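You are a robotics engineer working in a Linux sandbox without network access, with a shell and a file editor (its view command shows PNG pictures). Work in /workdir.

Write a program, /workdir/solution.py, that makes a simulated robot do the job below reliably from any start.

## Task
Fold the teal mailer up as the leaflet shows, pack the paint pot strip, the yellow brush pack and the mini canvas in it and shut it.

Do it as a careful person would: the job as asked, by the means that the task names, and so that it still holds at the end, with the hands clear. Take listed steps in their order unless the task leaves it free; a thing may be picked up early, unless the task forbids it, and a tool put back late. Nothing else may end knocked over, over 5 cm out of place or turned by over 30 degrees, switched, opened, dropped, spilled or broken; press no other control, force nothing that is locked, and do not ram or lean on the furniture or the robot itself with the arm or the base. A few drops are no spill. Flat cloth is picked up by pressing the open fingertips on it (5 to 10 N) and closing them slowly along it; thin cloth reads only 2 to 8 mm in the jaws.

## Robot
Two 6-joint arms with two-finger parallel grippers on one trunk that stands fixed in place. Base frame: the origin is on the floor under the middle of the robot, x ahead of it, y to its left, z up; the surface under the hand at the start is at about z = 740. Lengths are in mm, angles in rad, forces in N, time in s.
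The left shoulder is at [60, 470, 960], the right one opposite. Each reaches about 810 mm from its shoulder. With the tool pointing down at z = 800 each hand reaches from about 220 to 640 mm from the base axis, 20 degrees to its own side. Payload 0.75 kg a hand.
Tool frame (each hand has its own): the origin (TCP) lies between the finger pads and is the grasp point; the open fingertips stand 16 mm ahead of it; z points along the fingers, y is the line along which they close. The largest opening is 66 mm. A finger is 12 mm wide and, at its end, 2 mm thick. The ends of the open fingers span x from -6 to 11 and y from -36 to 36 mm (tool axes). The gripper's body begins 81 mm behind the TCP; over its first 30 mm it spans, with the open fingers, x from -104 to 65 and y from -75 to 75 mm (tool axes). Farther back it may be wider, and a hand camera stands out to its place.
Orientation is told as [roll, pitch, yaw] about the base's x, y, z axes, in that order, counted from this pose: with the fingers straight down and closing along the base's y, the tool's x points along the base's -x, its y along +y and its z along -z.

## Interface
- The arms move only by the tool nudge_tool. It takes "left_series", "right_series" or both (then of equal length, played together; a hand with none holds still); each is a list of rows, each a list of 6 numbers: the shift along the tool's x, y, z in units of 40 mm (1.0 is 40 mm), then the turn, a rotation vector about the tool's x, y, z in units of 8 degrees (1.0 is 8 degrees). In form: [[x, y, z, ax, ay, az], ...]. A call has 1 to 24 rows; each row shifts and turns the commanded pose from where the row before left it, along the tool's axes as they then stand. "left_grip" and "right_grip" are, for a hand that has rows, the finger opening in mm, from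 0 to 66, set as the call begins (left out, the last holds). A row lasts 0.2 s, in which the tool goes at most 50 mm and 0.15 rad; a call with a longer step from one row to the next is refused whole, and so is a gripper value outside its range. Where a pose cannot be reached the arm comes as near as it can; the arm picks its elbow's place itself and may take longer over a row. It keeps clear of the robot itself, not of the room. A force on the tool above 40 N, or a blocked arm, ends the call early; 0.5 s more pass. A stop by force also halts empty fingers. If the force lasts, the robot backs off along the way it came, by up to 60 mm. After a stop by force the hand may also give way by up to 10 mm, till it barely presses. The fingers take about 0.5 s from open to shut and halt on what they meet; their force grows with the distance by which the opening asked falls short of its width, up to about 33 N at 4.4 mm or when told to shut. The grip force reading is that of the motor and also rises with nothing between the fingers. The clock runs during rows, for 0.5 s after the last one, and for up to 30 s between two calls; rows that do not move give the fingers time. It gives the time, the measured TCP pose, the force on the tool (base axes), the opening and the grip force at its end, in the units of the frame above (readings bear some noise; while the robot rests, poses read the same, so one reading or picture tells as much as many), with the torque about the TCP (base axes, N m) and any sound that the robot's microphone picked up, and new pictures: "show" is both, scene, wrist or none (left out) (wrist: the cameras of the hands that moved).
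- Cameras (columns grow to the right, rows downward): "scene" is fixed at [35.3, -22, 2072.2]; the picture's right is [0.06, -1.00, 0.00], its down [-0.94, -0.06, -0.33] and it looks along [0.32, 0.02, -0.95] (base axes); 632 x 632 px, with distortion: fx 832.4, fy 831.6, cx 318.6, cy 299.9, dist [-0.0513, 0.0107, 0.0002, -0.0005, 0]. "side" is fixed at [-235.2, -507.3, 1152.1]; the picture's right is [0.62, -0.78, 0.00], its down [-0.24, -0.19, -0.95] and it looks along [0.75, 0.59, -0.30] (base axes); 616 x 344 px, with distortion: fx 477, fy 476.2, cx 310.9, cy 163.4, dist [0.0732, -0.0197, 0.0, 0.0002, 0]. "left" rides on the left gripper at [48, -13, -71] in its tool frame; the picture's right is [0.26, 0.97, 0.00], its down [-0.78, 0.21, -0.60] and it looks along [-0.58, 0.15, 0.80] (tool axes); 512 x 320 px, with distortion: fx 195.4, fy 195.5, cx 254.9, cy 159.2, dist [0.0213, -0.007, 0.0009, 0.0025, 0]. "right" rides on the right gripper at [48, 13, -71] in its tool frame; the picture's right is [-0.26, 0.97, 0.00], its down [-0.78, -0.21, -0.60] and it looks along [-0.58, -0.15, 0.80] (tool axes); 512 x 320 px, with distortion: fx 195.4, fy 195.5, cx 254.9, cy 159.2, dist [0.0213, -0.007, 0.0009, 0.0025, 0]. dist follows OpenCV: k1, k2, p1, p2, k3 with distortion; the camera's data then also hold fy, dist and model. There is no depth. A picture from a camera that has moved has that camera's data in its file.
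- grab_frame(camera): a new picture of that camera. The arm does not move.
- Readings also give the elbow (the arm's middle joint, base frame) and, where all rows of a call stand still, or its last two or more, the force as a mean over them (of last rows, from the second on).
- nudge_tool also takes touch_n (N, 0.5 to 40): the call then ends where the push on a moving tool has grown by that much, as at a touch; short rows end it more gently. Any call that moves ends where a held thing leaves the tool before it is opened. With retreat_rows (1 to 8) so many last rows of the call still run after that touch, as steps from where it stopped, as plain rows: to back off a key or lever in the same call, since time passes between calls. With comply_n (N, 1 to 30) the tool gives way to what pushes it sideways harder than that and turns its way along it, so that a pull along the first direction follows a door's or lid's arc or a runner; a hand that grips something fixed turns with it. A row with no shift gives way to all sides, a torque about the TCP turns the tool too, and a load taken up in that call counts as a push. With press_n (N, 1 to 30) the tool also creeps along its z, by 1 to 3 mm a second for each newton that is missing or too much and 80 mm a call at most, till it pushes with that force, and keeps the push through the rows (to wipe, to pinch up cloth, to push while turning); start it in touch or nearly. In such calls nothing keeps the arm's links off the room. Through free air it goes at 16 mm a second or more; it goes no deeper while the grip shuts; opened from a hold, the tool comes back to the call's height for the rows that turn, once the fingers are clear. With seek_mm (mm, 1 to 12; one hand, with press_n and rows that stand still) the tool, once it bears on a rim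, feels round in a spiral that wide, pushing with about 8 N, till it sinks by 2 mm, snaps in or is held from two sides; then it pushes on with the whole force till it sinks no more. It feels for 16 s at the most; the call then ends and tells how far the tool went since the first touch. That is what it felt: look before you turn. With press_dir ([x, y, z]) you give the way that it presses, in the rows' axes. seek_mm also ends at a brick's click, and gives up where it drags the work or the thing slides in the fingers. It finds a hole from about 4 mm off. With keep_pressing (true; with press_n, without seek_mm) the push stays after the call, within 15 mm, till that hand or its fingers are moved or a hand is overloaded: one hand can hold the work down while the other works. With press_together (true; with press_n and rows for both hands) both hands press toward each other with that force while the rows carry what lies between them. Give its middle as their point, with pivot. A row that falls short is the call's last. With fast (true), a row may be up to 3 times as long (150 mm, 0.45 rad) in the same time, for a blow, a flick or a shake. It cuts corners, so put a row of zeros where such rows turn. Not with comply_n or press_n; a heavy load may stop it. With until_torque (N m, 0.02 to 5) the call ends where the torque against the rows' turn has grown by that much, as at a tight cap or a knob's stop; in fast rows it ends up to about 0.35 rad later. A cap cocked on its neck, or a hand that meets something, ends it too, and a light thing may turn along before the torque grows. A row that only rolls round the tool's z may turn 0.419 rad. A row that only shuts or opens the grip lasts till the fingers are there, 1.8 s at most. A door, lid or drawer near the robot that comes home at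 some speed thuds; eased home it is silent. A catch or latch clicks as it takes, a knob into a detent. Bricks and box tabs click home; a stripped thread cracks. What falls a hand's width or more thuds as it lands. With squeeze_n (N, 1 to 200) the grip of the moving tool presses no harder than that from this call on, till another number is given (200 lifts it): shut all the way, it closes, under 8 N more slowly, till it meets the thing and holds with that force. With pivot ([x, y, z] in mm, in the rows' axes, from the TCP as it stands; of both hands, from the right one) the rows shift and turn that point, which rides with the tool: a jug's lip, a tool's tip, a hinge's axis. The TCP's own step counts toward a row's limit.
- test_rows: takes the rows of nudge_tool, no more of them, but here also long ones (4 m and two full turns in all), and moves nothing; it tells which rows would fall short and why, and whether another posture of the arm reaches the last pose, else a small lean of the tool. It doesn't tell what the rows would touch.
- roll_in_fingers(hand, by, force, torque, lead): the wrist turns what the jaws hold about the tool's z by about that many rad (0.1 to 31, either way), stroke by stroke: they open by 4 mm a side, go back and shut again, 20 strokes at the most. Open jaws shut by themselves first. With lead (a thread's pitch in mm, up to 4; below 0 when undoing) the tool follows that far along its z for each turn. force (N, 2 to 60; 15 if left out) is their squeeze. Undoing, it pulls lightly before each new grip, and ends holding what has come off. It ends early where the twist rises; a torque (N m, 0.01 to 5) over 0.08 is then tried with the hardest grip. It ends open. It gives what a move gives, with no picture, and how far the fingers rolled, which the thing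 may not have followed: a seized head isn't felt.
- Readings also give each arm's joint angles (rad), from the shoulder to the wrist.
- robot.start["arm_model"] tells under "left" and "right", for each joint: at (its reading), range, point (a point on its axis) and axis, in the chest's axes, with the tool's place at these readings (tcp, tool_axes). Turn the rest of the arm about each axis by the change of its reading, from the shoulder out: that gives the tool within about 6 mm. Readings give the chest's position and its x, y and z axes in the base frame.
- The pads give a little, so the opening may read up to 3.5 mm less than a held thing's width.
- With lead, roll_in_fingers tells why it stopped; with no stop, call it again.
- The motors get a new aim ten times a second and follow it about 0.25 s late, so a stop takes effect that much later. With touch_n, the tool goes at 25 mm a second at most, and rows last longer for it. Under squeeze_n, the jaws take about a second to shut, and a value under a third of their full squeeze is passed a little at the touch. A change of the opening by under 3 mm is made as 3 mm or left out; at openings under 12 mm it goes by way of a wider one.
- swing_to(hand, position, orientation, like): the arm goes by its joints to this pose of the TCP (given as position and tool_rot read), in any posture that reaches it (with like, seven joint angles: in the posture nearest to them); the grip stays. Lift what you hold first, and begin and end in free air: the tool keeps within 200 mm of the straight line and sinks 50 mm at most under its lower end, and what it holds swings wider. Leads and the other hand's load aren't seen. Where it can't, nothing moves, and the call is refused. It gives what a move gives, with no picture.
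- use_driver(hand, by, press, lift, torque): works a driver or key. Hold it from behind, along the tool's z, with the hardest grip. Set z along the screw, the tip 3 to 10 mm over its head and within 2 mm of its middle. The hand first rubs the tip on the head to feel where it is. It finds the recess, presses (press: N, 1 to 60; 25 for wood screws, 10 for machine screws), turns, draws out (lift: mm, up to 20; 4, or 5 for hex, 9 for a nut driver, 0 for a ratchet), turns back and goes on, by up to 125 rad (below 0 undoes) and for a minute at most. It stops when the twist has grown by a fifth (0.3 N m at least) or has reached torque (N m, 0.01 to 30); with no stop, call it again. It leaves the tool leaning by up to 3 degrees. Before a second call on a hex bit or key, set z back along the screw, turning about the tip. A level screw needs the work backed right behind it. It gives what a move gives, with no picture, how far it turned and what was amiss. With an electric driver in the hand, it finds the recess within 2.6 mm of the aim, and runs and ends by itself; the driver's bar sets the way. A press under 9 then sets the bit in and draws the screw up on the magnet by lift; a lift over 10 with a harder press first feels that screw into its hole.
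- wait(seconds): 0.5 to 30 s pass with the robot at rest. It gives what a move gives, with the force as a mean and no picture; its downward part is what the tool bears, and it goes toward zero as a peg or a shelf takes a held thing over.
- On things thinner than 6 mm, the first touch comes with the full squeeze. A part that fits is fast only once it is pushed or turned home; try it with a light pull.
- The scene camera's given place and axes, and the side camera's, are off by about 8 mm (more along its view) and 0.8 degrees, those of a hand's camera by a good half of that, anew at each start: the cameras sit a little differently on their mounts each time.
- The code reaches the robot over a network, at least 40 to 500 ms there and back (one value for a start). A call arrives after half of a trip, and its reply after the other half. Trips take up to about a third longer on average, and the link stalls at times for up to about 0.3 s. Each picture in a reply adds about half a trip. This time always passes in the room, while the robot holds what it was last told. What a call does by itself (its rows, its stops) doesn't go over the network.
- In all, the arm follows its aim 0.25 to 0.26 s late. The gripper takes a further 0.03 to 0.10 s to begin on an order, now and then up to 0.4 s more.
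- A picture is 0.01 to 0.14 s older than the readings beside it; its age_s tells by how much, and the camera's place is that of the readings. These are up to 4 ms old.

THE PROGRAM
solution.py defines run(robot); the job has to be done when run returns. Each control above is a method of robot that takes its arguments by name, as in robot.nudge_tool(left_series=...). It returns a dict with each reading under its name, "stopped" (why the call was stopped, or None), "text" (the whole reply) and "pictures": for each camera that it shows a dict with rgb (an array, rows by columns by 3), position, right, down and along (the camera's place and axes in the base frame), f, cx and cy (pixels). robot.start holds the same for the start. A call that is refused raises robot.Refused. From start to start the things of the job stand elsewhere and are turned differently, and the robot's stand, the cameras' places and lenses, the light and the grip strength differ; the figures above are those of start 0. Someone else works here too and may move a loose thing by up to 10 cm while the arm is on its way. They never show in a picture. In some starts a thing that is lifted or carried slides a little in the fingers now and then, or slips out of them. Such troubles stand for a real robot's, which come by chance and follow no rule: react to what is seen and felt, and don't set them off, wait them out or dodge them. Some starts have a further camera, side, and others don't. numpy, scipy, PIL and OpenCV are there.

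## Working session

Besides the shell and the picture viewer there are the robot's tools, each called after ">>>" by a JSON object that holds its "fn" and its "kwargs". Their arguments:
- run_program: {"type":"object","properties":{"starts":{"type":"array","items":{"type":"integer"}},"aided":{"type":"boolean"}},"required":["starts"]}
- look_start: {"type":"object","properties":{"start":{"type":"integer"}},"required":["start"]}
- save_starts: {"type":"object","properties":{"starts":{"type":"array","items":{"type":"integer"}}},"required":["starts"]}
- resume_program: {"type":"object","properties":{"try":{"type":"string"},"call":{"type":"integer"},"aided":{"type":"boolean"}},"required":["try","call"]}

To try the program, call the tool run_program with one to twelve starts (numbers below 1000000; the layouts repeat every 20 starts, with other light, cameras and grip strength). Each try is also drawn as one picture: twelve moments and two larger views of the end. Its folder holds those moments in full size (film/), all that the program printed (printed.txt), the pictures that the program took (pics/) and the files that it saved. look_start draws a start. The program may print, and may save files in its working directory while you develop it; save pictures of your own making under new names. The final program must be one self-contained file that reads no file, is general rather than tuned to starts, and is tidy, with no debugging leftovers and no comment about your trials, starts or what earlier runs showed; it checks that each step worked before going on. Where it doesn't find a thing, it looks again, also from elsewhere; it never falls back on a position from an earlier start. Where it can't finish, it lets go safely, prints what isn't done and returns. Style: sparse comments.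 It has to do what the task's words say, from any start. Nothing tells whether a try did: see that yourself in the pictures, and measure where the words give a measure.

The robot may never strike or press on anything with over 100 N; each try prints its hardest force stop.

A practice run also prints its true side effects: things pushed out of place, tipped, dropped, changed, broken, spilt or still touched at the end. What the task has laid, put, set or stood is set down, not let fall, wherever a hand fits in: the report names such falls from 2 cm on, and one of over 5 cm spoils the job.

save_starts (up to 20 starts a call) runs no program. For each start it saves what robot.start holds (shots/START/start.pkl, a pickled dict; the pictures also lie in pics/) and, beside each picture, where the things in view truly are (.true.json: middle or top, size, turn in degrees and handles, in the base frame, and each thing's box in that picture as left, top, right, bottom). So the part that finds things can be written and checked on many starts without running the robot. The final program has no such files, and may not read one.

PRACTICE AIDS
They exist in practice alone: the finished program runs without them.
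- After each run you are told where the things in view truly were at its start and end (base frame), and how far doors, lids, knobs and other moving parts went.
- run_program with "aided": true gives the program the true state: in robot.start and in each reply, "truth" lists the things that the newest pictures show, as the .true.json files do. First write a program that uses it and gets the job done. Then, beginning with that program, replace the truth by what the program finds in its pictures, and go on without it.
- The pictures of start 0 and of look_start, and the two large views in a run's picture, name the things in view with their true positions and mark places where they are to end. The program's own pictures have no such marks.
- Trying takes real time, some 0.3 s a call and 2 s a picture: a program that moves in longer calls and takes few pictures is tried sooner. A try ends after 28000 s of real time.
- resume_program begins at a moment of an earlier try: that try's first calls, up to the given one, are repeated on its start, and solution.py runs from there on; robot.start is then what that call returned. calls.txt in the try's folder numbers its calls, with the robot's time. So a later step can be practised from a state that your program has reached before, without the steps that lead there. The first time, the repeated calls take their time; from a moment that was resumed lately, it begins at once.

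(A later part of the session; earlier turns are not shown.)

```bash
cd /workdir; ls; ls dev src; cat src/a_core.py
```

```text
dev
pics
runs
shots
solution.py
src
start0
tmp
dev:
base0.py
base1.py
dry.py
e1.py
e2.py
e3.py
e4.py
e5.py
hand.py
kin0.py
mk
mont.py
opt.py
prim.py
scan.py
stages.py
tr.py
vis0.py
x1.py
x10.py
x11.py
x12.py
x13.py
x14.py
x15.py
x16.py
x17.py
x18.py
x19.py
x2.py
x20.py
x21.py
x22.py
x23.py
x24.py
x25.py
x26.py
x27.py
x28.py
x3.py
x4.py
x5.py
x6.py
x7.py
x8.py
x9.py

src:
a_core.py
b_vision.py
c_job.py
dbg.py
import re

import cv2
import numpy as np
from scipy.optimize import least_squares
from scipy.spatial.transform import Rotation

TABLE = 740.0
DOWN = np.diag([-1.0, 1.0, -1.0])
TIP = np.array([2.5, 0.0, 16.0])
UPPER, CRANK, FORE, HAND = 300.0, 59.55, 300.0, 199.7
Q_MIN = np.array([-3.0, -1.78, 0.3, -3.0, -1.8, -3.0])
Q_MAX = np.array([3.0, 1.2, 3.05, 3.0, 2.15, 3.0])
STIFFNESS = np.array([120.0, 265.0, 230.0, 100.0, 120.0, 40.0]) * 1000
SAG, SAG_AT_REST = np.array([0, -0.16, -0.15, -0.67, -0.43, 0]), np.array([0, -0.12, -0.28, 0, 0.08, 0])
FRICTION, FRICTION_PER_LOAD = np.array([0.25, 0.23, 0.4, 0.07, 0.04, 0.25]), np.array([0, 0.08, 0, 0.27, 0.3, 0])
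UPRIGHT = np.array([0.7, 0.4, 1.6, 0, 0.9, 0])
CAL_SIGMA = np.r_[np.radians([2, 1.5, 1.5, 3, 3, 3]), [9.0] * 3, [7.0] * 3, np.radians([0.7] * 3)]


class Failed(Exception):
    pass


def vec(*a):
    return np.array(a, float)


def norm(v):
    return float(np.linalg.norm(v))


def unit(v):
    return np.asarray(v, float) / (norm(v) + 1e-12)


def expm(w):
    return cv2.Rodrigues(np.asarray(w, float))[0]


def logm(R):
    return Rotation.from_matrix(R).as_rotvec()


def turn(axis, rad):
    c, s = np.cos(rad), np.sin(rad)
    if axis == 0:
        return np.array([[1, 0, 0], [0, c, -s], [0, s, c]])
    if axis == 1:
        return np.array([[c, 0, s], [0, 1, 0], [-s, 0, c]])
    return np.array([[c, -s, 0], [s, c, 0], [0, 0, 1]])


def rx(deg):
    return turn(0, np.radians(deg))


def ry(deg):
    return turn(1, np.radians(deg))


def rz(deg):
    return turn(2, np.radians(deg))


def chain(side, q):
    """TCP, tool axes, and a point and direction of each joint axis."""
    shoulder = vec(60, 470 * side, 960)
    A = turn(2, -side * q[0])
    B = A @ turn(1, q[1])
    C = B @ turn(1, q[2])
    D = C @ turn(2, -side * q[3])
    E = D @ turn(1, q[4])
    R = E @ turn(2, -side * q[5])
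    elbow = shoulder + B @ vec(CRANK, 0, UPPER)
    wrist = elbow + C[:, 2] * FORE
    points = np.array([shoulder, shoulder, elbow, wrist, wrist, wrist])
    axes = np.array([-side * A[:, 2], A[:, 1], B[:, 1], -side * C[:, 2], D[:, 1], -side * E[:, 2]])
    return wrist + R[:, 2] * HAND, R, points, axes


def gravity_load(R, points, axes):
    """Torque of the links' weight about each joint, N m."""
    hand = 64 * R[:, 2]
    fore = hand + 1.03 * (points[3] - points[2])
    upper = fore + 1.66 * (points[2] - points[1])
    return np.sum(np.cross([upper, upper, fore, hand, hand, hand], [0, 0, -0.00981]) * axes, 1)


def inverse(side, p, R, near):
    """Joint angles for a TCP pose, or None beyond reach."""
    w = p - R[:, 2] * HAND - vec(60, 470 * side, 960)
    upper, crank = np.hypot(UPPER, CRANK), np.arctan2(CRANK, UPPER)
    c = (w @ w - upper ** 2 - FORE ** 2) / (2 * upper * FORE)
    if abs(c) > 1:
        return None
    bend = np.arccos(c)
    q0 = -side * np.arctan2(w[1], w[0])
    q1 = np.arctan2(np.hypot(w[0], w[1]), w[2]) - np.arctan2(FORE * np.sin(bend), upper + FORE * c) - crank
    N = (turn(2, -side * q0) @ turn(1, q1 + bend + crank)).T @ R
    f = 1 if near[4] > 0 else -1
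    q = vec(q0, q1, bend + crank, -side * np.arctan2(f * N[1, 2], f * N[0, 2]),
            f * np.arccos(np.clip(N[2, 2], -1, 1)), -side * np.arctan2(f * N[2, 1], -f * N[2, 0]))
    q[[3, 5]] = near[[3, 5]] + (q[[3, 5]] - near[[3, 5]] + np.pi) % (2 * np.pi) - np.pi
    return q


class Pose:
    """Place of the fingertips' middle, tool axes, and the force that the tips are to exert."""

    def __init__(self, p, R, force=(0, 0, 0)):
        self.p, self.R, self.force = vec(*p), R, vec(*force)

    def shifted(self, d):
        return Pose(self.p + d, self.R, self.force)

    def pushing(self, force):
        return Pose(self.p, self.R, force)

    def toward(self, other, t):
        return Pose(self.p + (other.p - self.p) * t, self.R @ expm(logm(self.R.T @ other.R) * t),
                    self.force + (other.force - self.force) * t)


class Arm:
    """One arm, with its calibration (joint zeros, shoulder shift, camera mount) and its friction."""

    def __init__(self, name, start):
        self.name, self.side = name, 1 if name == 'left' else -1
        self.cal = np.zeros(15)
        self.lag = np.zeros((2, 6))
        self.read(start)
        p, R = chain(self.side, self.q)[:2]
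        picture = start['pictures'][name]
        self.mount = R.T @ (picture['position'] - p), R.T @ camera_axes(picture)
        self.restart(self.q)

    def read(self, reply):
        self.joints = np.array(reply[self.name + '_joint angles'])
        R = Rotation.from_euler('xyz', reply[self.name + '_tool_rot']).as_matrix() @ DOWN
        coarse = np.delete(self.joints, 2)
        q = inverse(self.side, vec(*reply[self.name + '_position']), R, coarse)
        self.q = q if q is not None and np.abs(q - coarse).max() < 0.01 else coarse
        self.width = reply[self.name + '_width']
        self.felt = vec(*reply.get(self.name + '_mean force', reply[self.name + '_contact_force']))

    def restart(self, command):
        self.command, self.aim, self.way, self.lost = command, self.q, np.zeros(6), True
        self.goal = self.pose()

    def pose(self, q=None, cal=None):
        cal = self.cal if cal is None else cal
        p, R = chain(self.side, (self.q if q is None else q) + cal[:6])[:2]
        return Pose(p + cal[6:9] + R @ TIP, R)

    def solve(self, pose, near=None):
        near = self.q if near is None else near
        q = inverse(self.side, pose.p - pose.R @ TIP - self.cal[6:9], pose.R, near + self.cal[:6])
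        if q is None or np.any(q - self.cal[:6] < Q_MIN) or np.any(q - self.cal[:6] > Q_MAX):
            return None
        return q - self.cal[:6]

    def route(self, *poses):
        """Straight legs for the tips, on which the hand turns as the joints would have it."""
        path, last = [], self.goal
        for pose in poses:
            a, b = self.solve(last, UPRIGHT), self.solve(pose, UPRIGHT)
            if a is None or b is None:
                raise Failed('a pose is out of the %s arm\'s reach' % self.name)
            n = int(np.abs(b - a)[3:].max() / 0.3) + 1
            path += [Pose(last.p + (pose.p - last.p) * k / n, self.pose(a + (b - a) * k / n).R)
                     for k in range(1, n)] + [pose]
            last = pose
        return path

    def camera_pose(self, q, cal=None):
        cal = self.cal if cal is None else cal
        tool = self.pose(q, cal)
        return tool.p + tool.R @ (self.mount[0] + cal[9:12] - TIP), tool.R @ expm(cal[12:]) @ self.mount[1]

    def joints_of(self, picture):
        R = camera_axes(picture) @ self.mount[1].T
        q = inverse(self.side, picture['position'] - R @ self.mount[0], R, self.q)
        return self.q if q is None else q

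    def row_to(self, pose, near):
        """The row that leads to a pose, with the joints' friction and give allowed for."""
        q = self.solve(pose, near)
        if q is None:
            raise Failed('a pose is out of the %s arm\'s reach' % self.name)
        p, R, points, axes = chain(self.side, q)
        aim = q + np.cross(axes, p + R @ TIP - points) @ pose.force / STIFFNESS
        moved = np.abs(aim - self.aim) > 4e-4
        self.way = np.where(moved, np.sign(aim - self.aim), self.way)
        self.aim = np.where(moved, aim, self.aim)
        load = gravity_load(R, points, axes)
        lag = SAG * load + SAG_AT_REST + self.way * (FRICTION + FRICTION_PER_LOAD * np.abs(load))
        command = aim + np.radians(lag) + np.where(self.way > 0, self.lag[1], self.lag[0]) * np.abs(self.way)
        p0, R0 = chain(self.side, self.command)[:2]
        p1, R1 = chain(self.side, command)[:2]
        self.command = command
        return q, np.r_[R0.T @ (p1 - p0) / 40, logm(R0.T @ R1) / np.radians(8)].tolist()

    def learn(self):
        """After a free move: what is left of the error is friction."""
        error = np.clip(self.aim - self.q, -0.006, 0.006)
        for k, way in enumerate((-1, 1)):
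            self.lag[k] = np.clip(self.lag[k] + error * np.where(self.way == way, 0.35, 0.15), -0.025, 0.025)
        self.aim = np.where(error * self.way < -2e-3, self.q, self.aim)


def camera_axes(picture):
    u, _, vt = np.linalg.svd(np.array([picture['right'], picture['down'], picture['along']]).T)
    return u @ vt


class Rig:
    """Moves both arms along paths that are given in true space."""

    def __init__(self, robot):
        self.robot = robot
        self.left, self.right = Arm('left', robot.start), Arm('right', robot.start)
        self.arms = self.left, self.right
        self.heard = ''

    def call(self, name, **args):
        reply = getattr(self.robot, name)(**args)
        if 'left_position' in reply:
            for arm in self.arms:
                arm.read(reply)
        self.heard += ' '.join(line for line in reply['text'].splitlines() if line.startswith('heard'))
        return reply

    def swing(self, arm, pose):
        """Sets the command outright, so that it is known exactly."""
        arm.goal = pose
        arm.row_to(pose, arm.q)
        p, R = chain(arm.side, arm.command)[:2]
        try:
            self.call('swing_to', hand=arm.name, position=p.tolist(), like=np.insert(arm.command, 2, 0).tolist(),
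                      orientation=Rotation.from_matrix(R @ DOWN).as_euler('xyz').tolist())
            arm.lost = False
        except self.robot.Refused:
            arm.restart(arm.q)

    def move(self, paths, step=25.0, grip=None, free=False, hold=1, loosely=3, **args):
        """Plays the paths (lists of poses) together. Returns the last reply."""
        paths = {arm: [arm.goal] + (path if isinstance(path, list) else [path]) for arm, path in paths.items()}
        poses = {arm: [] for arm in paths}
        for k in range(1, max(map(len, paths.values()))):
            legs = {arm: (path[min(k - 1, len(path) - 1)], path[min(k, len(path) - 1)]) for arm, path in paths.items()}
            n = int(np.ceil(max(max(1, norm(b.p - a.p) / step, norm(b.force - a.force) / 5,
                                    norm(logm(a.R.T @ b.R)) / min(0.1, step * 0.012)) for a, b in legs.values())))
            for arm, (a, b) in legs.items():
                poses[arm] += [a.toward(b, (i + 1) / n) for i in range(n)]
        for arm in paths:
            q = arm.q
            for pose in poses[arm]:
                q = arm.solve(pose, q)
                if q is None:
                    raise Failed('a pose is out of the %s arm\'s reach' % arm.name)
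            poses[arm] += poses[arm][-1:] * hold
        for arm, opening in (grip or {}).items():
            args[arm.name + '_grip'] = float(opening)
        show = args.pop('show', None)
        first, total = 0, len(poses[arm])
        while first < total:
            rows = {}
            for arm in paths:
                q, rows[arm.name + '_series'] = arm.q, []
                for arm.goal in poses[arm][first:first + 24]:
                    q, row = arm.row_to(arm.goal, q)
                    rows[arm.name + '_series'].append(row)
            if show and first + 24 >= total:
                rows['show'] = show
            reply = self.call('nudge_tool', **rows, **args)
            if not reply['stopped']:
                first += 24
                continue
            for arm in paths:
                arm.restart(arm.q)
                self.swing(arm, arm.pose())
            row = re.search(r'row (\d+).*held thing left', reply['stopped'])
            if not (row and loosely):
                return reply
            first = min(first + max(int(row.group(1)) - 1, 0), total - 1)
            loosely -= 1
        for arm in paths:
            if free is True or free is arm:
                self.swing(arm, arm.goal) if arm.lost else arm.learn()
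        return reply

    def reach(self, paths, tolerance=1.6, **args):
        """A move through free air that is corrected until the tips are in place."""
        reply = self.move(paths, free=True, **args)
        for _ in range(3):
            off = {arm: arm.goal for arm in paths if norm(arm.goal.p - arm.pose().p) > tolerance}
            if not off or reply['stopped']:
                break
            reply = self.move(off, free=True)
        return reply
```

```bash
cd /workdir; cat src/c_job.py src/dbg.py dev/prim.py dev/stages.py dev/x28.py dev/mk
```

```text
def tool(lean_u=0, lean_v=0, spin=0):
    """Tool axes: the hand leans toward +u and +v by these angles, and is spun about its fingers."""
    lean = vec(-lean_v, lean_u, 0)
    return expm(np.radians(lean)) @ rz(spin) @ DOWN


class Job(Rig):
    def __init__(self, robot):
        super().__init__(robot)
        self.scene_fix = np.zeros(6)
        self.place = None

    def view_of(self, name, picture):
        if name == 'scene':
            view = View(picture, picture['position'], camera_axes(picture))
            view.nudge(self.scene_fix)
            return view
        arm = self.left if name == 'left' else self.right
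        q = arm.joints_of(picture)
        view = View(picture, *arm.camera_pose(q))
        view.q = q
        return view

    def look(self, name):
        return self.view_of(name, self.call('grab_frame', camera=name)['pictures'][name])

    def at(self, p, R, force=(0, 0, 0)):
        """A pose that is given in the mailer's frame."""
        M = rz(self.place[2])
        return Pose(on_table(self.place, vec(*p)), M @ R, M @ vec(*force))

    def parked(self, arm):
        return Pose((130, 190 * arm.side, 1000), tool(spin=-70 * arm.side))

    def calibrate(self):
        """Finds both arms' errors, the scene camera's and the blank's place from views of the blank."""
        stations = [(330, 170, 940, 0, 10, -20), (400, 130, 860, -20, 0, 20), (330, 150, 830, 10, 45, -70),
                    (430, 170, 850, 0, 20, -125), (340, 120, 820, 0, 0, -60), (340, 130, 820, -20, 0, 15),
                    (400, 140, 840, 15, 50, -20), (330, 130, 850, 20, 15, -100)]
        for _ in range(3):
            before = self.sight_from_scene()
            self.place = before[1][3]
            sights = []
            for x, y, z, lean_u, lean_v, spin in stations:
                poses = {arm: Pose((x, y * arm.side, z), tool(lean_u, lean_v * arm.side, spin * arm.side))
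                         for arm in self.arms}
                pictures = self.move(poses, step=35, free=True, hold=2, show='wrist')['pictures']
                for arm in self.arms:
                    view = self.view_of(arm.name, pictures[arm.name])
                    sight = sight_blank(view, self.place + vec(0, 0, 0))
                    if sight is not None:
                        sights.append((arm, view.q, sight))
                self.solve_calibration(before, sights)
            self.move({arm: [arm.goal.shifted((0, 40 * arm.side, 100)), self.parked(arm)] for arm in self.arms},
                      step=35, free=True)
            after = self.sight_from_scene()
            self.sights = sights
            if norm(after[1][3] - before[1][3]) < 9 and min(sum(s[0] is arm for s in sights) for arm in self.arms) > 4:
                return
        raise Failed('the hand cameras could not be matched to the blank')

    def sight_from_scene(self):
        for _ in range(3):
            picture = self.call('grab_frame', camera='scene')['pictures']['scene']
            sight = sight_blank(self.view_of('scene', picture), vec(320, 0, 0), half=500, spread=66)
            if sight is not None:
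                return (picture['position'], camera_axes(picture)), sight
        raise Failed('no flat mailer in sight')

    def solve_calibration(self, scene, sights):
        sigma = np.r_[CAL_SIGMA, CAL_SIGMA, [10.0] * 3, np.radians([0.8] * 3), 100, 100, 20]
        mean = np.r_[np.zeros(36), self.place]
        (c, R), scene_sight = scene

        def errors(z):
            x = mean + z * sigma
            cal = {self.left: x[:15], self.right: x[15:30]}
            out = [sight_error(sight, *arm.camera_pose(q, cal[arm]), x[36:]) for arm, q, sight in sights]
            out = [e / (1 + e @ e / 40) ** 0.25 for e in out]
            return np.concatenate([z, sight_error(scene_sight, c + x[30:33], expm(x[33:36]) @ R, x[36:])] + out)

        now = np.r_[self.left.cal, self.right.cal, self.scene_fix, self.place]
        fit = least_squares(errors, (now - mean) / sigma, method='lm', xtol=1e-4, ftol=1e-4)
        x = mean + fit.x * sigma
        self.left.cal, self.right.cal, self.scene_fix, self.place = x[:15], x[15:30], x[30:36], x[36:]
        self.misfit = np.linalg.norm(fit.fun[39:].reshape(-1, 6), axis=1)
        for arm in self.arms:
            arm.goal = arm.pose(arm.aim)


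import pickle, time, base64, zlib, traceback
np.set_printoptions(precision=1, suppress=True, linewidth=220)
REF = {'teal mailer': (0, 0), 'back wall': (91.1, 0), 'front wall': (-90.9, 0), 'lid': (180.4, 0), 'tuck flap': (266, 0)}
for _n, _s in (('left', 1), ('right', -1)):
    REF.update({_n + ' back ear': (89.7, _s * 127.3), _n + ' front ear': (-89.7, _s * 127.3), _n + ' inner wall': (0, _s * 198.35), _n + ' outer wall': (0, _s * 133), _n + ' wall top': (0, _s * 165.8), _n + ' lid wing': (181.7, _s * 113.8)})


class Dbg(Job):
    def __init__(s, robot):
        s.n = 0; s.T = {}; s.fresh = set(); s.log = []; s.lines = []; s.pics = []; s.npic = 0; s.fix = None; s.verbose = True
        super().__init__(robot)
        s.note(robot.start)

    def note(s, r):
        for t in r.get('truth', []): s.T[t['name'].replace('teal mailer ', '')] = t
        s.fresh = {t['name'].replace('teal mailer ', '') for t in r.get('truth', [])}

    def call(s, name, **args):
        h = s.heard
        try: r = super().call(name, **args)
        except s.robot.Refused as e: s.say('REFUSED', name, e); raise
        s.n += 1; s.note(r); s.reply = r
        if r['stopped']: s.say('STOP', r['stopped'], '|', r['text'].split('t: ')[0][:200].replace('\n', ' '))
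        if s.heard != h: s.say('SOUND', s.heard[len(h):])
        s.log.append(dict(n=s.n, name=name, text=r['text'], t=r.get('t'), **{a.name: dict(q=a.q, aim=a.aim, cmd=a.command, way=a.way, felt=a.felt, mom=r.get(a.name + '_moment'), w=a.width, goal=(a.goal.p, a.goal.R, a.goal.force), cal=a.cal) for a in s.arms}, truth=r.get('truth'), pictures=r.get('pictures') or None, scene_fix=s.scene_fix, place=s.place))
        return r

    def say(s, *a):
        line = '%d ' % s.n + ' '.join(str(x) for x in a); s.lines.append(line)
        if s.verbose: print(line)

    def true_place(s):
        if s.fix is None or all(abs(s.T[n].get('now', 0)) < 1 for n in s.fresh):
            names = [n for n in s.fresh if n in REF]
            a = np.array([complex(*REF[n]) for n in names]); b = np.array([complex(*s.T[n]['centre'][:2]) for n in names])
            r = np.sum((b - b.mean()) * np.conj(a - a.mean())); r /= abs(r); o = b.mean() - r * a.mean()
            p = vec(o.real, o.imag, np.degrees(np.angle(r)))
        else:
            m = s.T['teal mailer']; p = vec(*m['centre'][:2], (m['yaw'] + 270) % 360 - 180)
        if s.fix is None:
            dy = s.place[2] - p[2]; s.fix = vec(*(s.place[:2] - rz(dy)[:2, :2] @ p[:2]), dy)
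        return vec(*(rz(s.fix[2])[:2, :2] @ p[:2] + s.fix[:2]), p[2] + s.fix[2])

    def angles(s):
        if not s.T: return ''
        ab = lambda n: ''.join(w[0] for w in n.split()) if ' ' in n else n
        m = s.T['teal mailer']; d = s.true_place() - s.place
        return 'box %s t%s z%d ' % (np.r_[rz(-s.place[2])[:2, :2] @ d[:2], d[2]], m['tilt'], m['centre'][2] - 741) + ' '.join('%s=%.0f' % (ab(n), s.T[n]['now']) for n in sorted(s.fresh) if abs(s.T[n].get('now', 0)) > 0.5 and n not in getattr(s, 'mute', ()))

    def rep(s, tag, *arms):
        M = rz(s.place[2]); o = tag + ' '
        for a in arms:
            p = a.pose().p
            o += '%s %s e%s F%s w%.0f | ' % (a.name[0].upper(), M.T @ (p - vec(*s.place[:2], TABLE)), M.T @ (p - a.goal.p), np.round(M.T @ a.felt).astype(int), a.width)
        s.say(o + s.angles())

    def snap(s, *cams):
        fr = set()
        for c in cams:
            s.call('grab_frame', camera=c); fr |= s.fresh
        s.fresh = fr
        s.say('snap', s.angles())

    def save(s):
        pickle.dump(s.log, open('log.pkl', 'wb')); open('lines.txt', 'w').write('\n'.join(s.lines) + '\n')

    def checkpoint(s, tag):
        skip = ('robot', 'log', 'lines', 'pics', 'left', 'right', 'arms', 'reply', 'sights')
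        plain = lambda a: {k: ((v.p, v.R, v.force) if isinstance(v, Pose) else v) for k, v in a.__dict__.items()}
        d = dict(job={k: v for k, v in s.__dict__.items() if k not in skip}, left=plain(s.left), right=plain(s.right))
        open('state_%s.txt' % tag, 'w').write('STATE = %r\n' % base64.b64encode(zlib.compress(pickle.dumps(d))).decode())
        s.say('checkpoint', tag)

    @classmethod
    def restore(cls, robot, state):
        d = pickle.loads(zlib.decompress(base64.b64decode(state)))
        s = cls.__new__(cls); s.__dict__.update(d['job']); s.robot = robot; s.log = []; s.lines = []
        for h in ('left', 'right'):
            a = Arm.__new__(Arm); a.lost = False; a.__dict__.update(d[h]); a.goal = Pose(*a.goal); setattr(s, h, a)
        s.arms = s.left, s.right
        return s


STATE = None
def run(robot):
    j = Dbg.restore(robot, STATE) if STATE else Dbg(robot)
    try:
        experiment(j)
    except Exception:
        j.say(traceback.format_exc()[-700:])
    j.save()
UP = vec(0, 0, 1)
def cs(t): return np.cos(np.radians(t)), np.sin(np.radians(t))
def loc(j, a): return rz(-j.place[2]) @ (a.pose().p - vec(*j.place[:2], TABLE))
def T(a, u, v, k): return tool(u, v * a.side, k * a.side)
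def hold(j, a, u, v, R, F=16, via=90, w=0):
    j.move({a: a.route(j.at((u, v, via), R))}, grip={a: w}, free=True)
    j.reach({a: j.at((u, v, 14), R)})
    j.move({a: j.at((u, v, 3 + w / 2 * abs(R[2, 1])), R, (0, 0, -4))}, step=4)
    j.move({a: j.at(loc(j, a), R, (0, 0, -F))}, step=4); j.rep('hold', a)
def unhold(j, a, up=80):
    g = a.goal
    j.move({a: [g.pushing((0, 0, 0)), g.pushing((0, 0, 0)).shifted(g.R[:, 2] * -12)]}, step=5, hold=0)
    j.move({a: a.goal.shifted((0, 0, up))}, free=True)
def slide(j, to, u, lean, F=9):
    P = lambda a, z, f=0: j.at((u, 190 * a.side, z), T(a, lean, 3, -90), (0, 0, -f))
    j.move({a: a.route(P(a, 70)) for a in j.arms}, grip={a: 0 for a in j.arms}, free=True)
    j.reach({a: P(a, 13) for a in j.arms})
    j.move({a: P(a, 4, F) for a in j.arms}, step=4)
    at = {a: loc(j, a) for a in j.arms}
    Q = lambda a, z, f: j.at(at[a] + UP * z, T(a, lean, 3, -90), UP * -f)
    start = j.place.copy(); to = vec(*to); paths = {a: [] for a in j.arms}
    n = int(max(norm(to[:2] - start[:2]), 2 * abs(to[2] - start[2])) / 10) + 2
    for k in range(1, n + 1):
        j.place = start + (to - start) * k / n
        for a in j.arms:
            q = Q(a, 0, F); paths[a].append(q.pushing(q.force + unit(q.p - (paths[a][-1] if paths[a] else a.pose()).p) * vec(1, 1, 0) * .45 * F))
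    j.move(paths, step=10); j.rep('slid', *j.arms)
    j.move({a: [Q(a, 0, 0), Q(a, 10, 0)] for a in j.arms}, step=5, hold=0)
    j.move({a: Q(a, 80, 0) for a in j.arms}, free=True, show='wrist'); j.rep('up')
    j.place = j.true_place()

def on(name, angles, u, v, z=1.35):
    R, t = folded(angles)[name]; return R @ vec(u, v, z) + t
def other(j, a): return j.right if a is j.left else j.left
def against(j, a, poses, k=.55):
    """the holder pushes back"""
    b = other(j, a); g = b.goal
    if g.force[2] > -8: return {a: poses}
    def aimed(p):
        F, d = p.force * vec(1, 1, 0), (g.p - p.p) * vec(1, 1, 0)
        side = np.cross(UP, F)
        return p.pushing(p.force + side * np.clip(.7 * (side @ d) / max(F @ d, 1e-6), -.4, .4)) if F @ d > 0 else p
    poses = [aimed(p) for p in poses]
    return {a: poses, b: [g.pushing((-k * p.force[0], -k * p.force[1], g.force[2])) for p in poses]}
def sweep(j, a, path, stops, f=0., step=5, tag='', gain=.4, fmax=16, f0=0, quiet=False, **k):
    """path(t) -> p, R, force; adds a force along the path that makes up for the lag"""
    way = lambda t: unit(path(t + .5)[0] - path(t - .5)[0])
    for t0, t1 in zip(stops, stops[1:]):
        ts = np.linspace(t0, t1, max(1, int(abs(t1 - t0) / step)) + 1)
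        ps = []
        for i, t in enumerate(ts):
            p, R, F = path(t); ps.append(j.at(p, R, F + way(t) * (f0 + (f - f0) * i / (len(ts) - 1))))
        j.move(against(j, a, ps[1:]), step=30, hold=0, **k)
        lag = (path(t1)[0] - loc(j, a)) @ way(t1)
        if not quiet or t1 == stops[-1]: j.rep('%s %d f %.1f lag %.1f' % (tag, t1, f, lag), a)
        f0, f = f, np.clip(f + gain * lag, 0, fmax)
    return f0
def peel(j, a, hinge, out, L, stops, w=36, F=8, D=3, lean=10, f=2, spin=0, sink=10, release=True):
    hinge, out = vec(*hinge), vec(*out, 0)
    R = tool(lean * out[0], lean * out[1], spin * a.side)
    off = -R[:, 1] * np.sign(R[:, 1] @ out) * w / 2
    rad = lambda th: -(out * cs(th)[0] + UP * cs(th)[1])
    edge = lambda th, r=L: hinge - r * rad(th)
    for attempt in range(3):
        e = edge(0) + off
        j.move({a: a.route(j.at(e + out * 7 + UP * 60, R))}, grip={a: w}, free=True)
        j.reach({a: j.at(e + out * 7 + UP * 8, R)}, tolerance=2.5)
        j.move({a: j.at(e + out * 6, R, (0, 0, -D))}, step=3)
        e[2] = loc(j, a)[2]
        j.move(against(j, a, [j.at(e + out * 3, R, -UP * D), j.at(e, R, rad(0) * 8 - UP * D), j.at(e, R, rad(0) * F - UP * (D + F * .15))]), step=2, hold=4); j.rep('in', a)
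        j.move(against(j, a, [j.at(e, R, rad(0) * F - UP * sink)]), step=2, hold=1); j.rep('sink', a)
        d = loc(j, a) - edge(0) - off
        sweep(j, a, lambda t: (edge(t) + off + d, R, rad(t) * F * np.interp(t, [30, 70], [1, .7])), stops, f=f, step=3, tag='peel', gain=.3, quiet=True)
        if norm((loc(j, a) - off - d - hinge) * (np.abs(out) + UP)) > L - 8: break
        j.move(against(j, a, [a.pose(), a.pose().shifted(UP * 50)]), step=15)
    t = stops[-1] * .5
    if release == 'gently':
        j.call('wait', seconds=2)
        j.move(against(j, a, [j.at(edge(t + 4) + off + d, R, rad(t) * 5), j.at(edge(t + 4, L + 2) + off, R), j.at(edge(t + 4, L + 14) + off, R), j.at(edge(t, L + 24) + off + UP * 10, R)]), step=5, show='wrist'); j.rep('off')
    elif release:
        j.move(against(j, a, [j.at(edge(t + 8) + off + d, R, rad(t) * 5), j.at(edge(t, L + 2) + off, R), j.at(edge(t, L + 16) + off, R), j.at(edge(t, L + 24) + off + UP * 10, R)]), step=6, show='wrist'); j.rep('off')
def ear(j, a, end, top=150, dwell=0, th=90):
    s = a.side; wall = {1: 'back', -1: 'front'}[end]; name = '%s %s ear' % (a.name, wall)
    def path(t):
        R = T(a, np.interp(t, [20, 100], [6 * end, -13 * end]), np.interp(t, [40, 100], [47, 55]), np.interp(t, [-58, 0], [-76 if end < 0 else -90, -90]))
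        M, o = folded({wall + ' wall': th, name: max(t, 0)})[name]; n = -M[:, 2]
        return M @ vec(end * np.interp(t, [-10, 60, 100], [71, 84, 82]), s * np.interp(t, [30, 80], [149, 144]), 1.35) + o + n * (1.35 + 2 * abs(n @ R[:, 1]) + 6 * abs(n @ R[:, 0])) + vec(-1.0 * end, .38 * s, 0) * min(t, 0), R, UP * 0
    p, R, _ = path(-58)
    j.reach({a: a.route(j.at(p - R[:, 2] * 60 + UP * 30, R)) + [j.at(p, R)]}, grip={a: 0}, tolerance=3)
    sweep(j, a, path, [-58, -10, 25, 60, 100, 130, top], f=2, step=6, tag=name, fmax=5, quiet=True)
    if dwell: j.call('wait', seconds=dwell)
    sweep(j, a, path, [top, 68], f=0, step=10, tag='back', fmax=0)
    j.move({a: a.goal.shifted(a.goal.R[:, 2] * -70)}, free=True)
def inner_point(a, al, be, r, u=-10):
    n = a.name
    M, o = folded({n + ' outer wall': al, n + ' wall top': be / 2, n + ' inner wall': be / 2})[n + ' inner wall']
    return M @ vec(u, a.side * (169.1 + r), -.5) + o
def flap_point(a, al, top, inner, r, u):
    n = a.name
    M, o = folded({n + ' outer wall': al, n + ' wall top': top, n + ' inner wall': inner})[n + ' inner wall']
    return M @ vec(u, a.side * (169.1 + r), -.5) + o
def roll(j, a, u=-10):
    s = a.side
    def pose(p, w, lu, lv, F=(0, 0, 0)):
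        R = T(a, lu, lv, 0); y = R[:, 1] * np.sign(R[1, 1] * s)
        return j.at(p + y * (w / 2 + 2), R, vec(*F) * vec(1, s, 1))
    P = lambda *k: flap_point(a, *k, u)
    b = other(j, a); g = b.goal
    j.reach({a: a.route(pose(vec(u, 250 * s, 50), 0, 0, 46)) + [pose(vec(u, 243 * s, 13), 0, 0, 46)]}, grip={a: 0}, tolerance=2.5)
    def tipped(deg):
        M = rz(j.place[2]) @ rx(deg * s) @ rz(-j.place[2]); o = on_table(j.place, vec(0, -103 * s, 0))
        return Pose(o + M @ (g.p - o) + UP * deg * .5, M @ g.R)
    j.move({b: [tipped(0), tipped(6.5)]}, step=4, hold=2, show='wrist'); j.snap(a.name); j.rep('tipped', b)
    j.move({a: pose(vec(u, 212 * s, 14), 0, 0, 46)}, step=5, hold=1, show='wrist'); j.rep('scoop', a)
    j.move({a: [pose(P(12, 6, 6, 44), 0, -2, 44), pose(P(16, 7, 7, 42), 0, -3, 43)], b: [tipped(0), g]}, step=5, show='wrist'); j.rep('down', a, b)
    steps = [([(30, 10, 10, 38, 0, -6, 40), (45, 10, 10, 35, 0, -10, 34), (62, 10, 10, 35, 0, -15, 26), (80, 12, 12, 35, 0, -20, 18), (90, 18, 14, 35, 0, -22, 14)], 0),
             ([(91, 40, 14, 36, 50, -22, 6)], 50), ([(91, 62, 14, 38, 64, -22, 0)], 64), ([(91, 84, 16, 42, 64, -22, 0)], 64)]
    for ks, w in steps:
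        j.move(against(j, a, [pose(P(al, t, i, r), w, lu, lv, (0, -1.5, 0)) for al, t, i, r, w, lu, lv in ks]), grip={a: w}, step=7, show='wrist'); j.rep('roll', a)
def square(j, b):
    R = T(b, 0, 60, -90); P = lambda z, F=0: j.at((0, 90 * b.side, z), R, (0, 0, -F))
    j.reach({b: b.route(j.at((-10, 115 * b.side, 110), R)) + [P(72)]}, grip={b: 50}, tolerance=2.5)
    j.move({b: P(56, 10)}, step=4, show='wrist'); j.rep('on ears', b)
    for w in (38, 26):
        j.move({b: P(53, 12)}, grip={b: w}, step=4, hold=2, show='wrist'); j.rep('ears %d' % w, b)
def seat(j, a, u=-10, N=14, F=26):
    s = a.side; R = T(a, -22, 0, 0)
    for w, z in ((56, 46), (47, 33), (38, 23), (28, 16), (0, 14)):
        j.move({a: j.at((u, s * (106 - max(w, 12) / 2), z), R, (0, 0, -2))}, grip={a: w}, step=6, hold=2, show='wrist'); j.rep('close', a)
    j.move({a: j.at(loc(j, a), R, (0, 0, -F))}, grip={a: 0}, squeeze_n=N, step=3, hold=4, show='wrist'); j.rep('down', a)
    j.move({a: a.pose()}, hold=1)
    v = loc(j, a)[1]
    j.move({a: a.goal}, grip={a: 30}, hold=3, squeeze_n=200)
    j.move({a: [j.at((u, v, 30), R), j.at((u - 8, v, 90), R)]}, step=10, show='wrist'); j.rep('up', a)
def erect(j, a, end, top=94, dwell=5, start=55):
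    s = a.side; wall = {1: 'back', -1: 'front'}[end] + ' wall'
    R = T(a, 22, 52, -90) if end > 0 else T(a, -8, 30, -90)
    def path(t):
        M, o = folded({wall: t})[wall]; n = -M[:, 2]
        return M @ vec(end * 100, s * 84, 1.35) + o + n * (1.35 + 2 * abs(n @ R[:, 1]) + 6 * abs(n @ R[:, 0])), R, UP * 0
    p = path(start)[0]
    j.reach({a: a.route(j.at(p - R[:, 2] * 70 + UP * 10, R)) + [j.at(p, R)]}, grip={a: 0}, tolerance=3)
    sweep(j, a, path, [start, top], f=2, step=5, tag=wall, show='wrist', fmax=9)
    j.move({a: [j.at(*path(70)), j.at(*path(70)).shifted(a.goal.R[:, 2] * -80)]}, free=True)
def clasp(j, b, F=15, v=50, z=20):
    R = T(b, 0, 20, 90); P = lambda h: j.at((-61.5, v * b.side, z), R).shifted(-(rz(j.place[2]) @ R)[:, 2] * h)
    j.reach({b: b.route(P(75))}, grip={b: 44}, tolerance=3)
    j.reach({b: P(0)}, step=12)
    j.move({b: P(0)}, grip={b: 0}, hold=4)
    j.move({b: b.pose().pushing(UP * -F)}, step=4, show='wrist'); j.rep('clasp', b)
def unclasp(j, b):
    g = b.goal.pushing((0, 0, 0))
    j.move({b: g}, hold=1)
    j.move({b: g}, grip={b: 30}, hold=2)
    j.move({b: g.shifted(g.R[:, 2] * -85)}, step=15, free=True)
def press(j, a, u=-10):
    R = T(a, -22, 0, 0)
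    j.reach({a: j.at((u, 99 * a.side, 74), R)}, grip={a: 0})
    for F in (8, 18):
        j.move({a: j.at((u, 99 * a.side, 63), R, (0, 0, -F))}, step=4, hold=3, show='wrist'); j.rep('press %d' % F, a)
    j.move({a: [j.at((u, 99 * a.side, 65), R), j.at((u - 20, 110 * a.side, 120), R)]}, step=8, show='wrist'); j.rep('up')
def back_grip(j, t, w, r=22):
    M, o = folded({'back wall': t, 'left lid wing': w})['left lid wing']
    return M @ vec(168, 92 + r, 1.35) + o, M @ rz(-10) @ T(j.left, 0, 90, 180)
def back_path(j):
    def path(t, N=0):
        p, M = back_grip(j, t, np.interp(t, [0, 30, 60, 90, 120, 150, 165], [41, 36, 20, 0, -20, -28, -30]))
        return p, M, -vec(cs(t)[0], 0, cs(t)[1]) * np.interp(t, [0, 60, 98, 120, 160], [0, 2, 13, 9, 0])
    return path
def back_end(j, f):
    L, R = j.arms; path = back_path(j)
    unhold(j, R, 10)
    j.move({R: [R.goal.shifted((-40, -80, 40)), j.at((-80, -240, 170), T(R, -10, 15, -90))]}, free=True)
    sweep(j, L, path, [98, 115, 130, 145, 154], f=f, f0=f, tag='back', fmax=16, quiet=True)
    j.call('wait', seconds=6); j.snap('scene')
    sweep(j, L, lambda t: path(t)[:2] + (UP * -4,), [154, 120, 90], f=0, tag='back', fmax=0, quiet=True)
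    j.move({L: L.goal.pushing((0, 0, 0))}, grip={L: 60}, hold=3)
    j.move({L: L.goal.shifted((0, 70, 30))}, step=10); j.snap('scene')
def front(j):
    L, R = j.arms
    j.move({L: L.route(j.at((-100, 60, 130), T(L, -5, 5, -90))), R: R.route(j.at((-10, -170, 100), T(R, 0, 25, 0)))}, free=True)
    hold(j, R, 25, -126, T(R, 0, 28, 0), 19, via=50)
    peel(j, L, (-61.5, -82, 1.35), (-1, 0), 58.5, [0, 10, 25, 42, 60], spin=-90, f=3, F=16)
    V = -72
    Rr = T(L, -13, 20, -90); off = Rr[:, 1] * np.sign(Rr[0, 1]) * 18
    def path(t):
        rad = vec(-cs(t)[0], 0, cs(t)[1]); nrm = vec(cs(t)[1], 0, cs(t)[0])
        p = vec(-61.5, V, 1.35) + off - 1.35 * nrm
        p = p + (rad * 58.5 + vec(.26, 0, -.97) * 13 if t < 75 else rad * 45.5)
        return p, Rr, -rad * np.interp(t, [15, 28, 60, 90, 150], [0, 7, 6, 3, 3])
    p = path(25)[0]
    j.reach({L: [j.at(p + vec(-14, 0, 12), Rr), j.at(p + vec(-8, 0, 0), Rr)]}, step=10)
    sweep(j, L, path, [25, 40, 57, 75, 95, 115, 135, 153], f=4, tag='front', quiet=True)
    j.call('wait', seconds=6); j.snap('left')
    sweep(j, L, lambda t: path(t)[:2] + (UP * 0,), [153, 75], f=0, tag='front', fmax=0, quiet=True)
    j.move({L: [L.goal.shifted((-10, 0, 5)), L.goal.shifted((-15, 20, 70))]}, step=10)
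    unhold(j, R); j.snap('scene')
def ears(j):
    L, R = j.arms
    for a, b in ((R, L), (L, R)):
        j.move({a: a.route(j.at((-60, 240 * a.side, 150), T(a, 0, 30, -90))), b: b.route(j.at((-15, 130 * b.side, 130), T(b, -20, 15, 0)))}, free=True)
        hold(j, b, -12, 50 * b.side, T(b, -20, 15, 0), 19)
        j.T['front wall']['now'] = j.T['back wall']['now'] = 84
        ear(j, a, -1, 140, 4)
        j.T['front wall']['now'] = j.T['back wall']['now'] = 84
        ear(j, a, 1, 138, 4)
        if a is R: unhold(j, b, 110); j.snap('scene'); j.place = j.true_place()
def wall_point(end, t, v, r=48):
    name = {1: 'back wall', -1: 'front wall'}[end]
    return on(name, {name: t}, end * (61.5 + r), v, -0.8)
def wall_angle(end, p):
    x, z = end * p[0] - 61.5, p[2] - 1.35
    return np.degrees(np.arctan2(z, x)) % 360 + np.degrees(np.arcsin(2.15 / np.hypot(x, z)))
def bear(j, a, end, P, top, off=lambda: 0, along=None):
    now = 140
    for k in range(9):
        t = min(top, now + 9)
        paths = against(j, a, [P(t, np.clip(8 + 5 * (top - now), 0, 17 if k else 12))])
        if along: paths.update(along(t))
        j.move(paths, step=4, hold=4 if k == 0 else 10 if now < top - 6 else 3, show='wrist')
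        now = wall_angle(end, loc(j, a) - off()); j.rep('flat %d now %.1f' % (t, now), a)
        if now > top - 1.2: break
    j.move({a: P(top, 8)}, hold=0)
    j.call('wait', seconds=6); j.snap(a.name)
def flatten(j, a, end, v, R, top, along=None):
    P = lambda t, F=0: j.at(wall_point(end, t, v), R, UP * -F)
    j.reach({a: a.route(P(132).shifted((0, 0, 50))) + [P(132)]}, grip={a: 0}, tolerance=2.5)
    bear(j, a, end, P, top, along=along)
    return P
def back_end2(j, f, top=162):
    L, R = j.arms; path = back_path(j)
    unhold(j, R, 10)
    j.move({R: [R.goal.shifted((-40, -80, 40)), j.at((-80, -240, 170), T(R, -10, 15, -90))]}, free=True)
    sweep(j, L, path, [98, 115, 130, 146], f=f, f0=f, tag='back', fmax=16, quiet=True)
    Rr = T(R, 5, 15, -20)
    j.move({R: R.route(j.at((0, -180, 170), Rr))}, free=True)
    P = flatten(j, R, 1, -20, Rr, top, lambda t: {L: j.at(*path(t)[:2])})
    j.move({R: [P(140), P(140).shifted((0, 0, 40)), j.at((0, -180, 150), Rr), j.at((-60, -240, 150), Rr)]}, step=15)
    sweep(j, L, lambda t: path(t)[:2] + (UP * -4,), [top, 120, 86], f=0, tag='back', fmax=0, quiet=True)
    j.move({L: L.goal.pushing((0, 0, 0))}, grip={L: 60}, hold=3)
    j.move({L: L.goal.shifted((0, 70, 30))}, step=10); j.snap('scene')
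def front2(j, top=159):
    L, R = j.arms
    j.move({L: L.route(j.at((-100, 60, 130), T(L, -5, 5, -90))), R: R.route(j.at((-10, -170, 100), T(R, 0, 25, 0)))}, free=True)
    hold(j, R, 20, -128, T(R, 0, 29, 0), 19, via=50)
    peel(j, L, (-61.5, -82, 1.35), (-1, 0), 58.5, [0, 10, 25, 42, 60], spin=-90, f=3, F=16)
    V = -66
    def path(t):
        Rr = T(L, np.interp(t, [95, 140], [-13, -28]), 20, -90); off = Rr[:, 1] * np.sign(Rr[0, 1]) * 18
        rad = vec(-cs(t)[0], 0, cs(t)[1]); nrm = vec(cs(t)[1], 0, cs(t)[0])
        p = vec(-61.5, V, 1.35) + off - 2.15 * nrm
        p = p + (rad * 58.5 + vec(.26, 0, -.97) * 13 if t < 75 else rad * 46)
        return p, Rr, -rad * np.interp(t, [15, 28, 60, 90, 130], [0, 7, 6, 3, 0])
    p, Rr = path(25)[:2]
    j.reach({L: [j.at(p + vec(-14, 0, 12), Rr), j.at(p + vec(-8, 0, 0), Rr)]}, step=10)
    sweep(j, L, path, [25, 40, 57, 75, 95, 115, 140], f=4, tag='front', quiet=True)
    bear(j, L, -1, lambda t, F: j.at(*path(t)[:2], UP * -F), top, lambda: path(150)[1][:, 1] * np.sign(path(150)[1][0, 1]) * 18)
    sweep(j, L, lambda t: path(t)[:2] + (UP * 0,), [top, 82], f=0, tag='front', fmax=0, quiet=True)
    j.move({L: [L.goal.shifted((-10, 0, 5)), L.goal.shifted((-15, 20, 70))]}, step=10)
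    unhold(j, R); j.snap('scene')
def ears2(j):
    L, R = j.arms
    for a, b in ((R, L), (L, R)):
        j.move({a: a.route(j.at((-60, 240 * a.side, 150), T(a, 0, 30, -90))), b: b.route(j.at((-25, 110 * b.side, 130), T(b, -18, 15, 90)))}, free=True)
        hold(j, b, -3, 45 * b.side, T(b, -18, 15, 90), 19)
        ear(j, a, -1, 138, 4)
        ear(j, a, 1, 140, 4)
        if a is R: unhold(j, b, 110); j.snap('scene'); j.place = j.true_place()
def ears3(j):
    L, R = j.arms
    for a, b in ((R, L), (L, R)):
        j.move({a: a.route(j.at((-60, 240 * a.side, 150), T(a, 0, 30, -90))), b: b.route(j.at((-62, 100 * b.side, 130), T(b, 0, 20, 90)))}, free=True)
        clasp(j, b)
        ear(j, a, -1, 140, 4)
        ear(j, a, 1, 140, 4)
        if a is R: unclasp(j, b); j.snap('scene'); j.place = j.true_place()
def experiment(j):
    L, R = j.arms
    j.mute = ('left lid wing', 'right lid wing', 'tuck flap', 'right wall top', 'left wall top', 'lid', 'left outer wall')
    ears3(j)
    j.snap('scene'); j.place = j.true_place()
    j.checkpoint('ears')
    a, b = L, R
    j.mute = ('left lid wing', 'right lid wing', 'tuck flap', 'right wall top', 'right back ear', 'right front ear', 'lid')
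    roll(j, a)
    j.checkpoint('over')
    seat(j, a)
#!/bin/bash
cd /workdir; cat src/[a-c]_*.py $(ls src/[d-h]_*.py 2>/dev/null) src/dbg.py dev/prim.py dev/stages.py dev/$1.py $2 > solution.py; python3 -c "import ast;ast.parse(open('/workdir/solution.py').read())"
```

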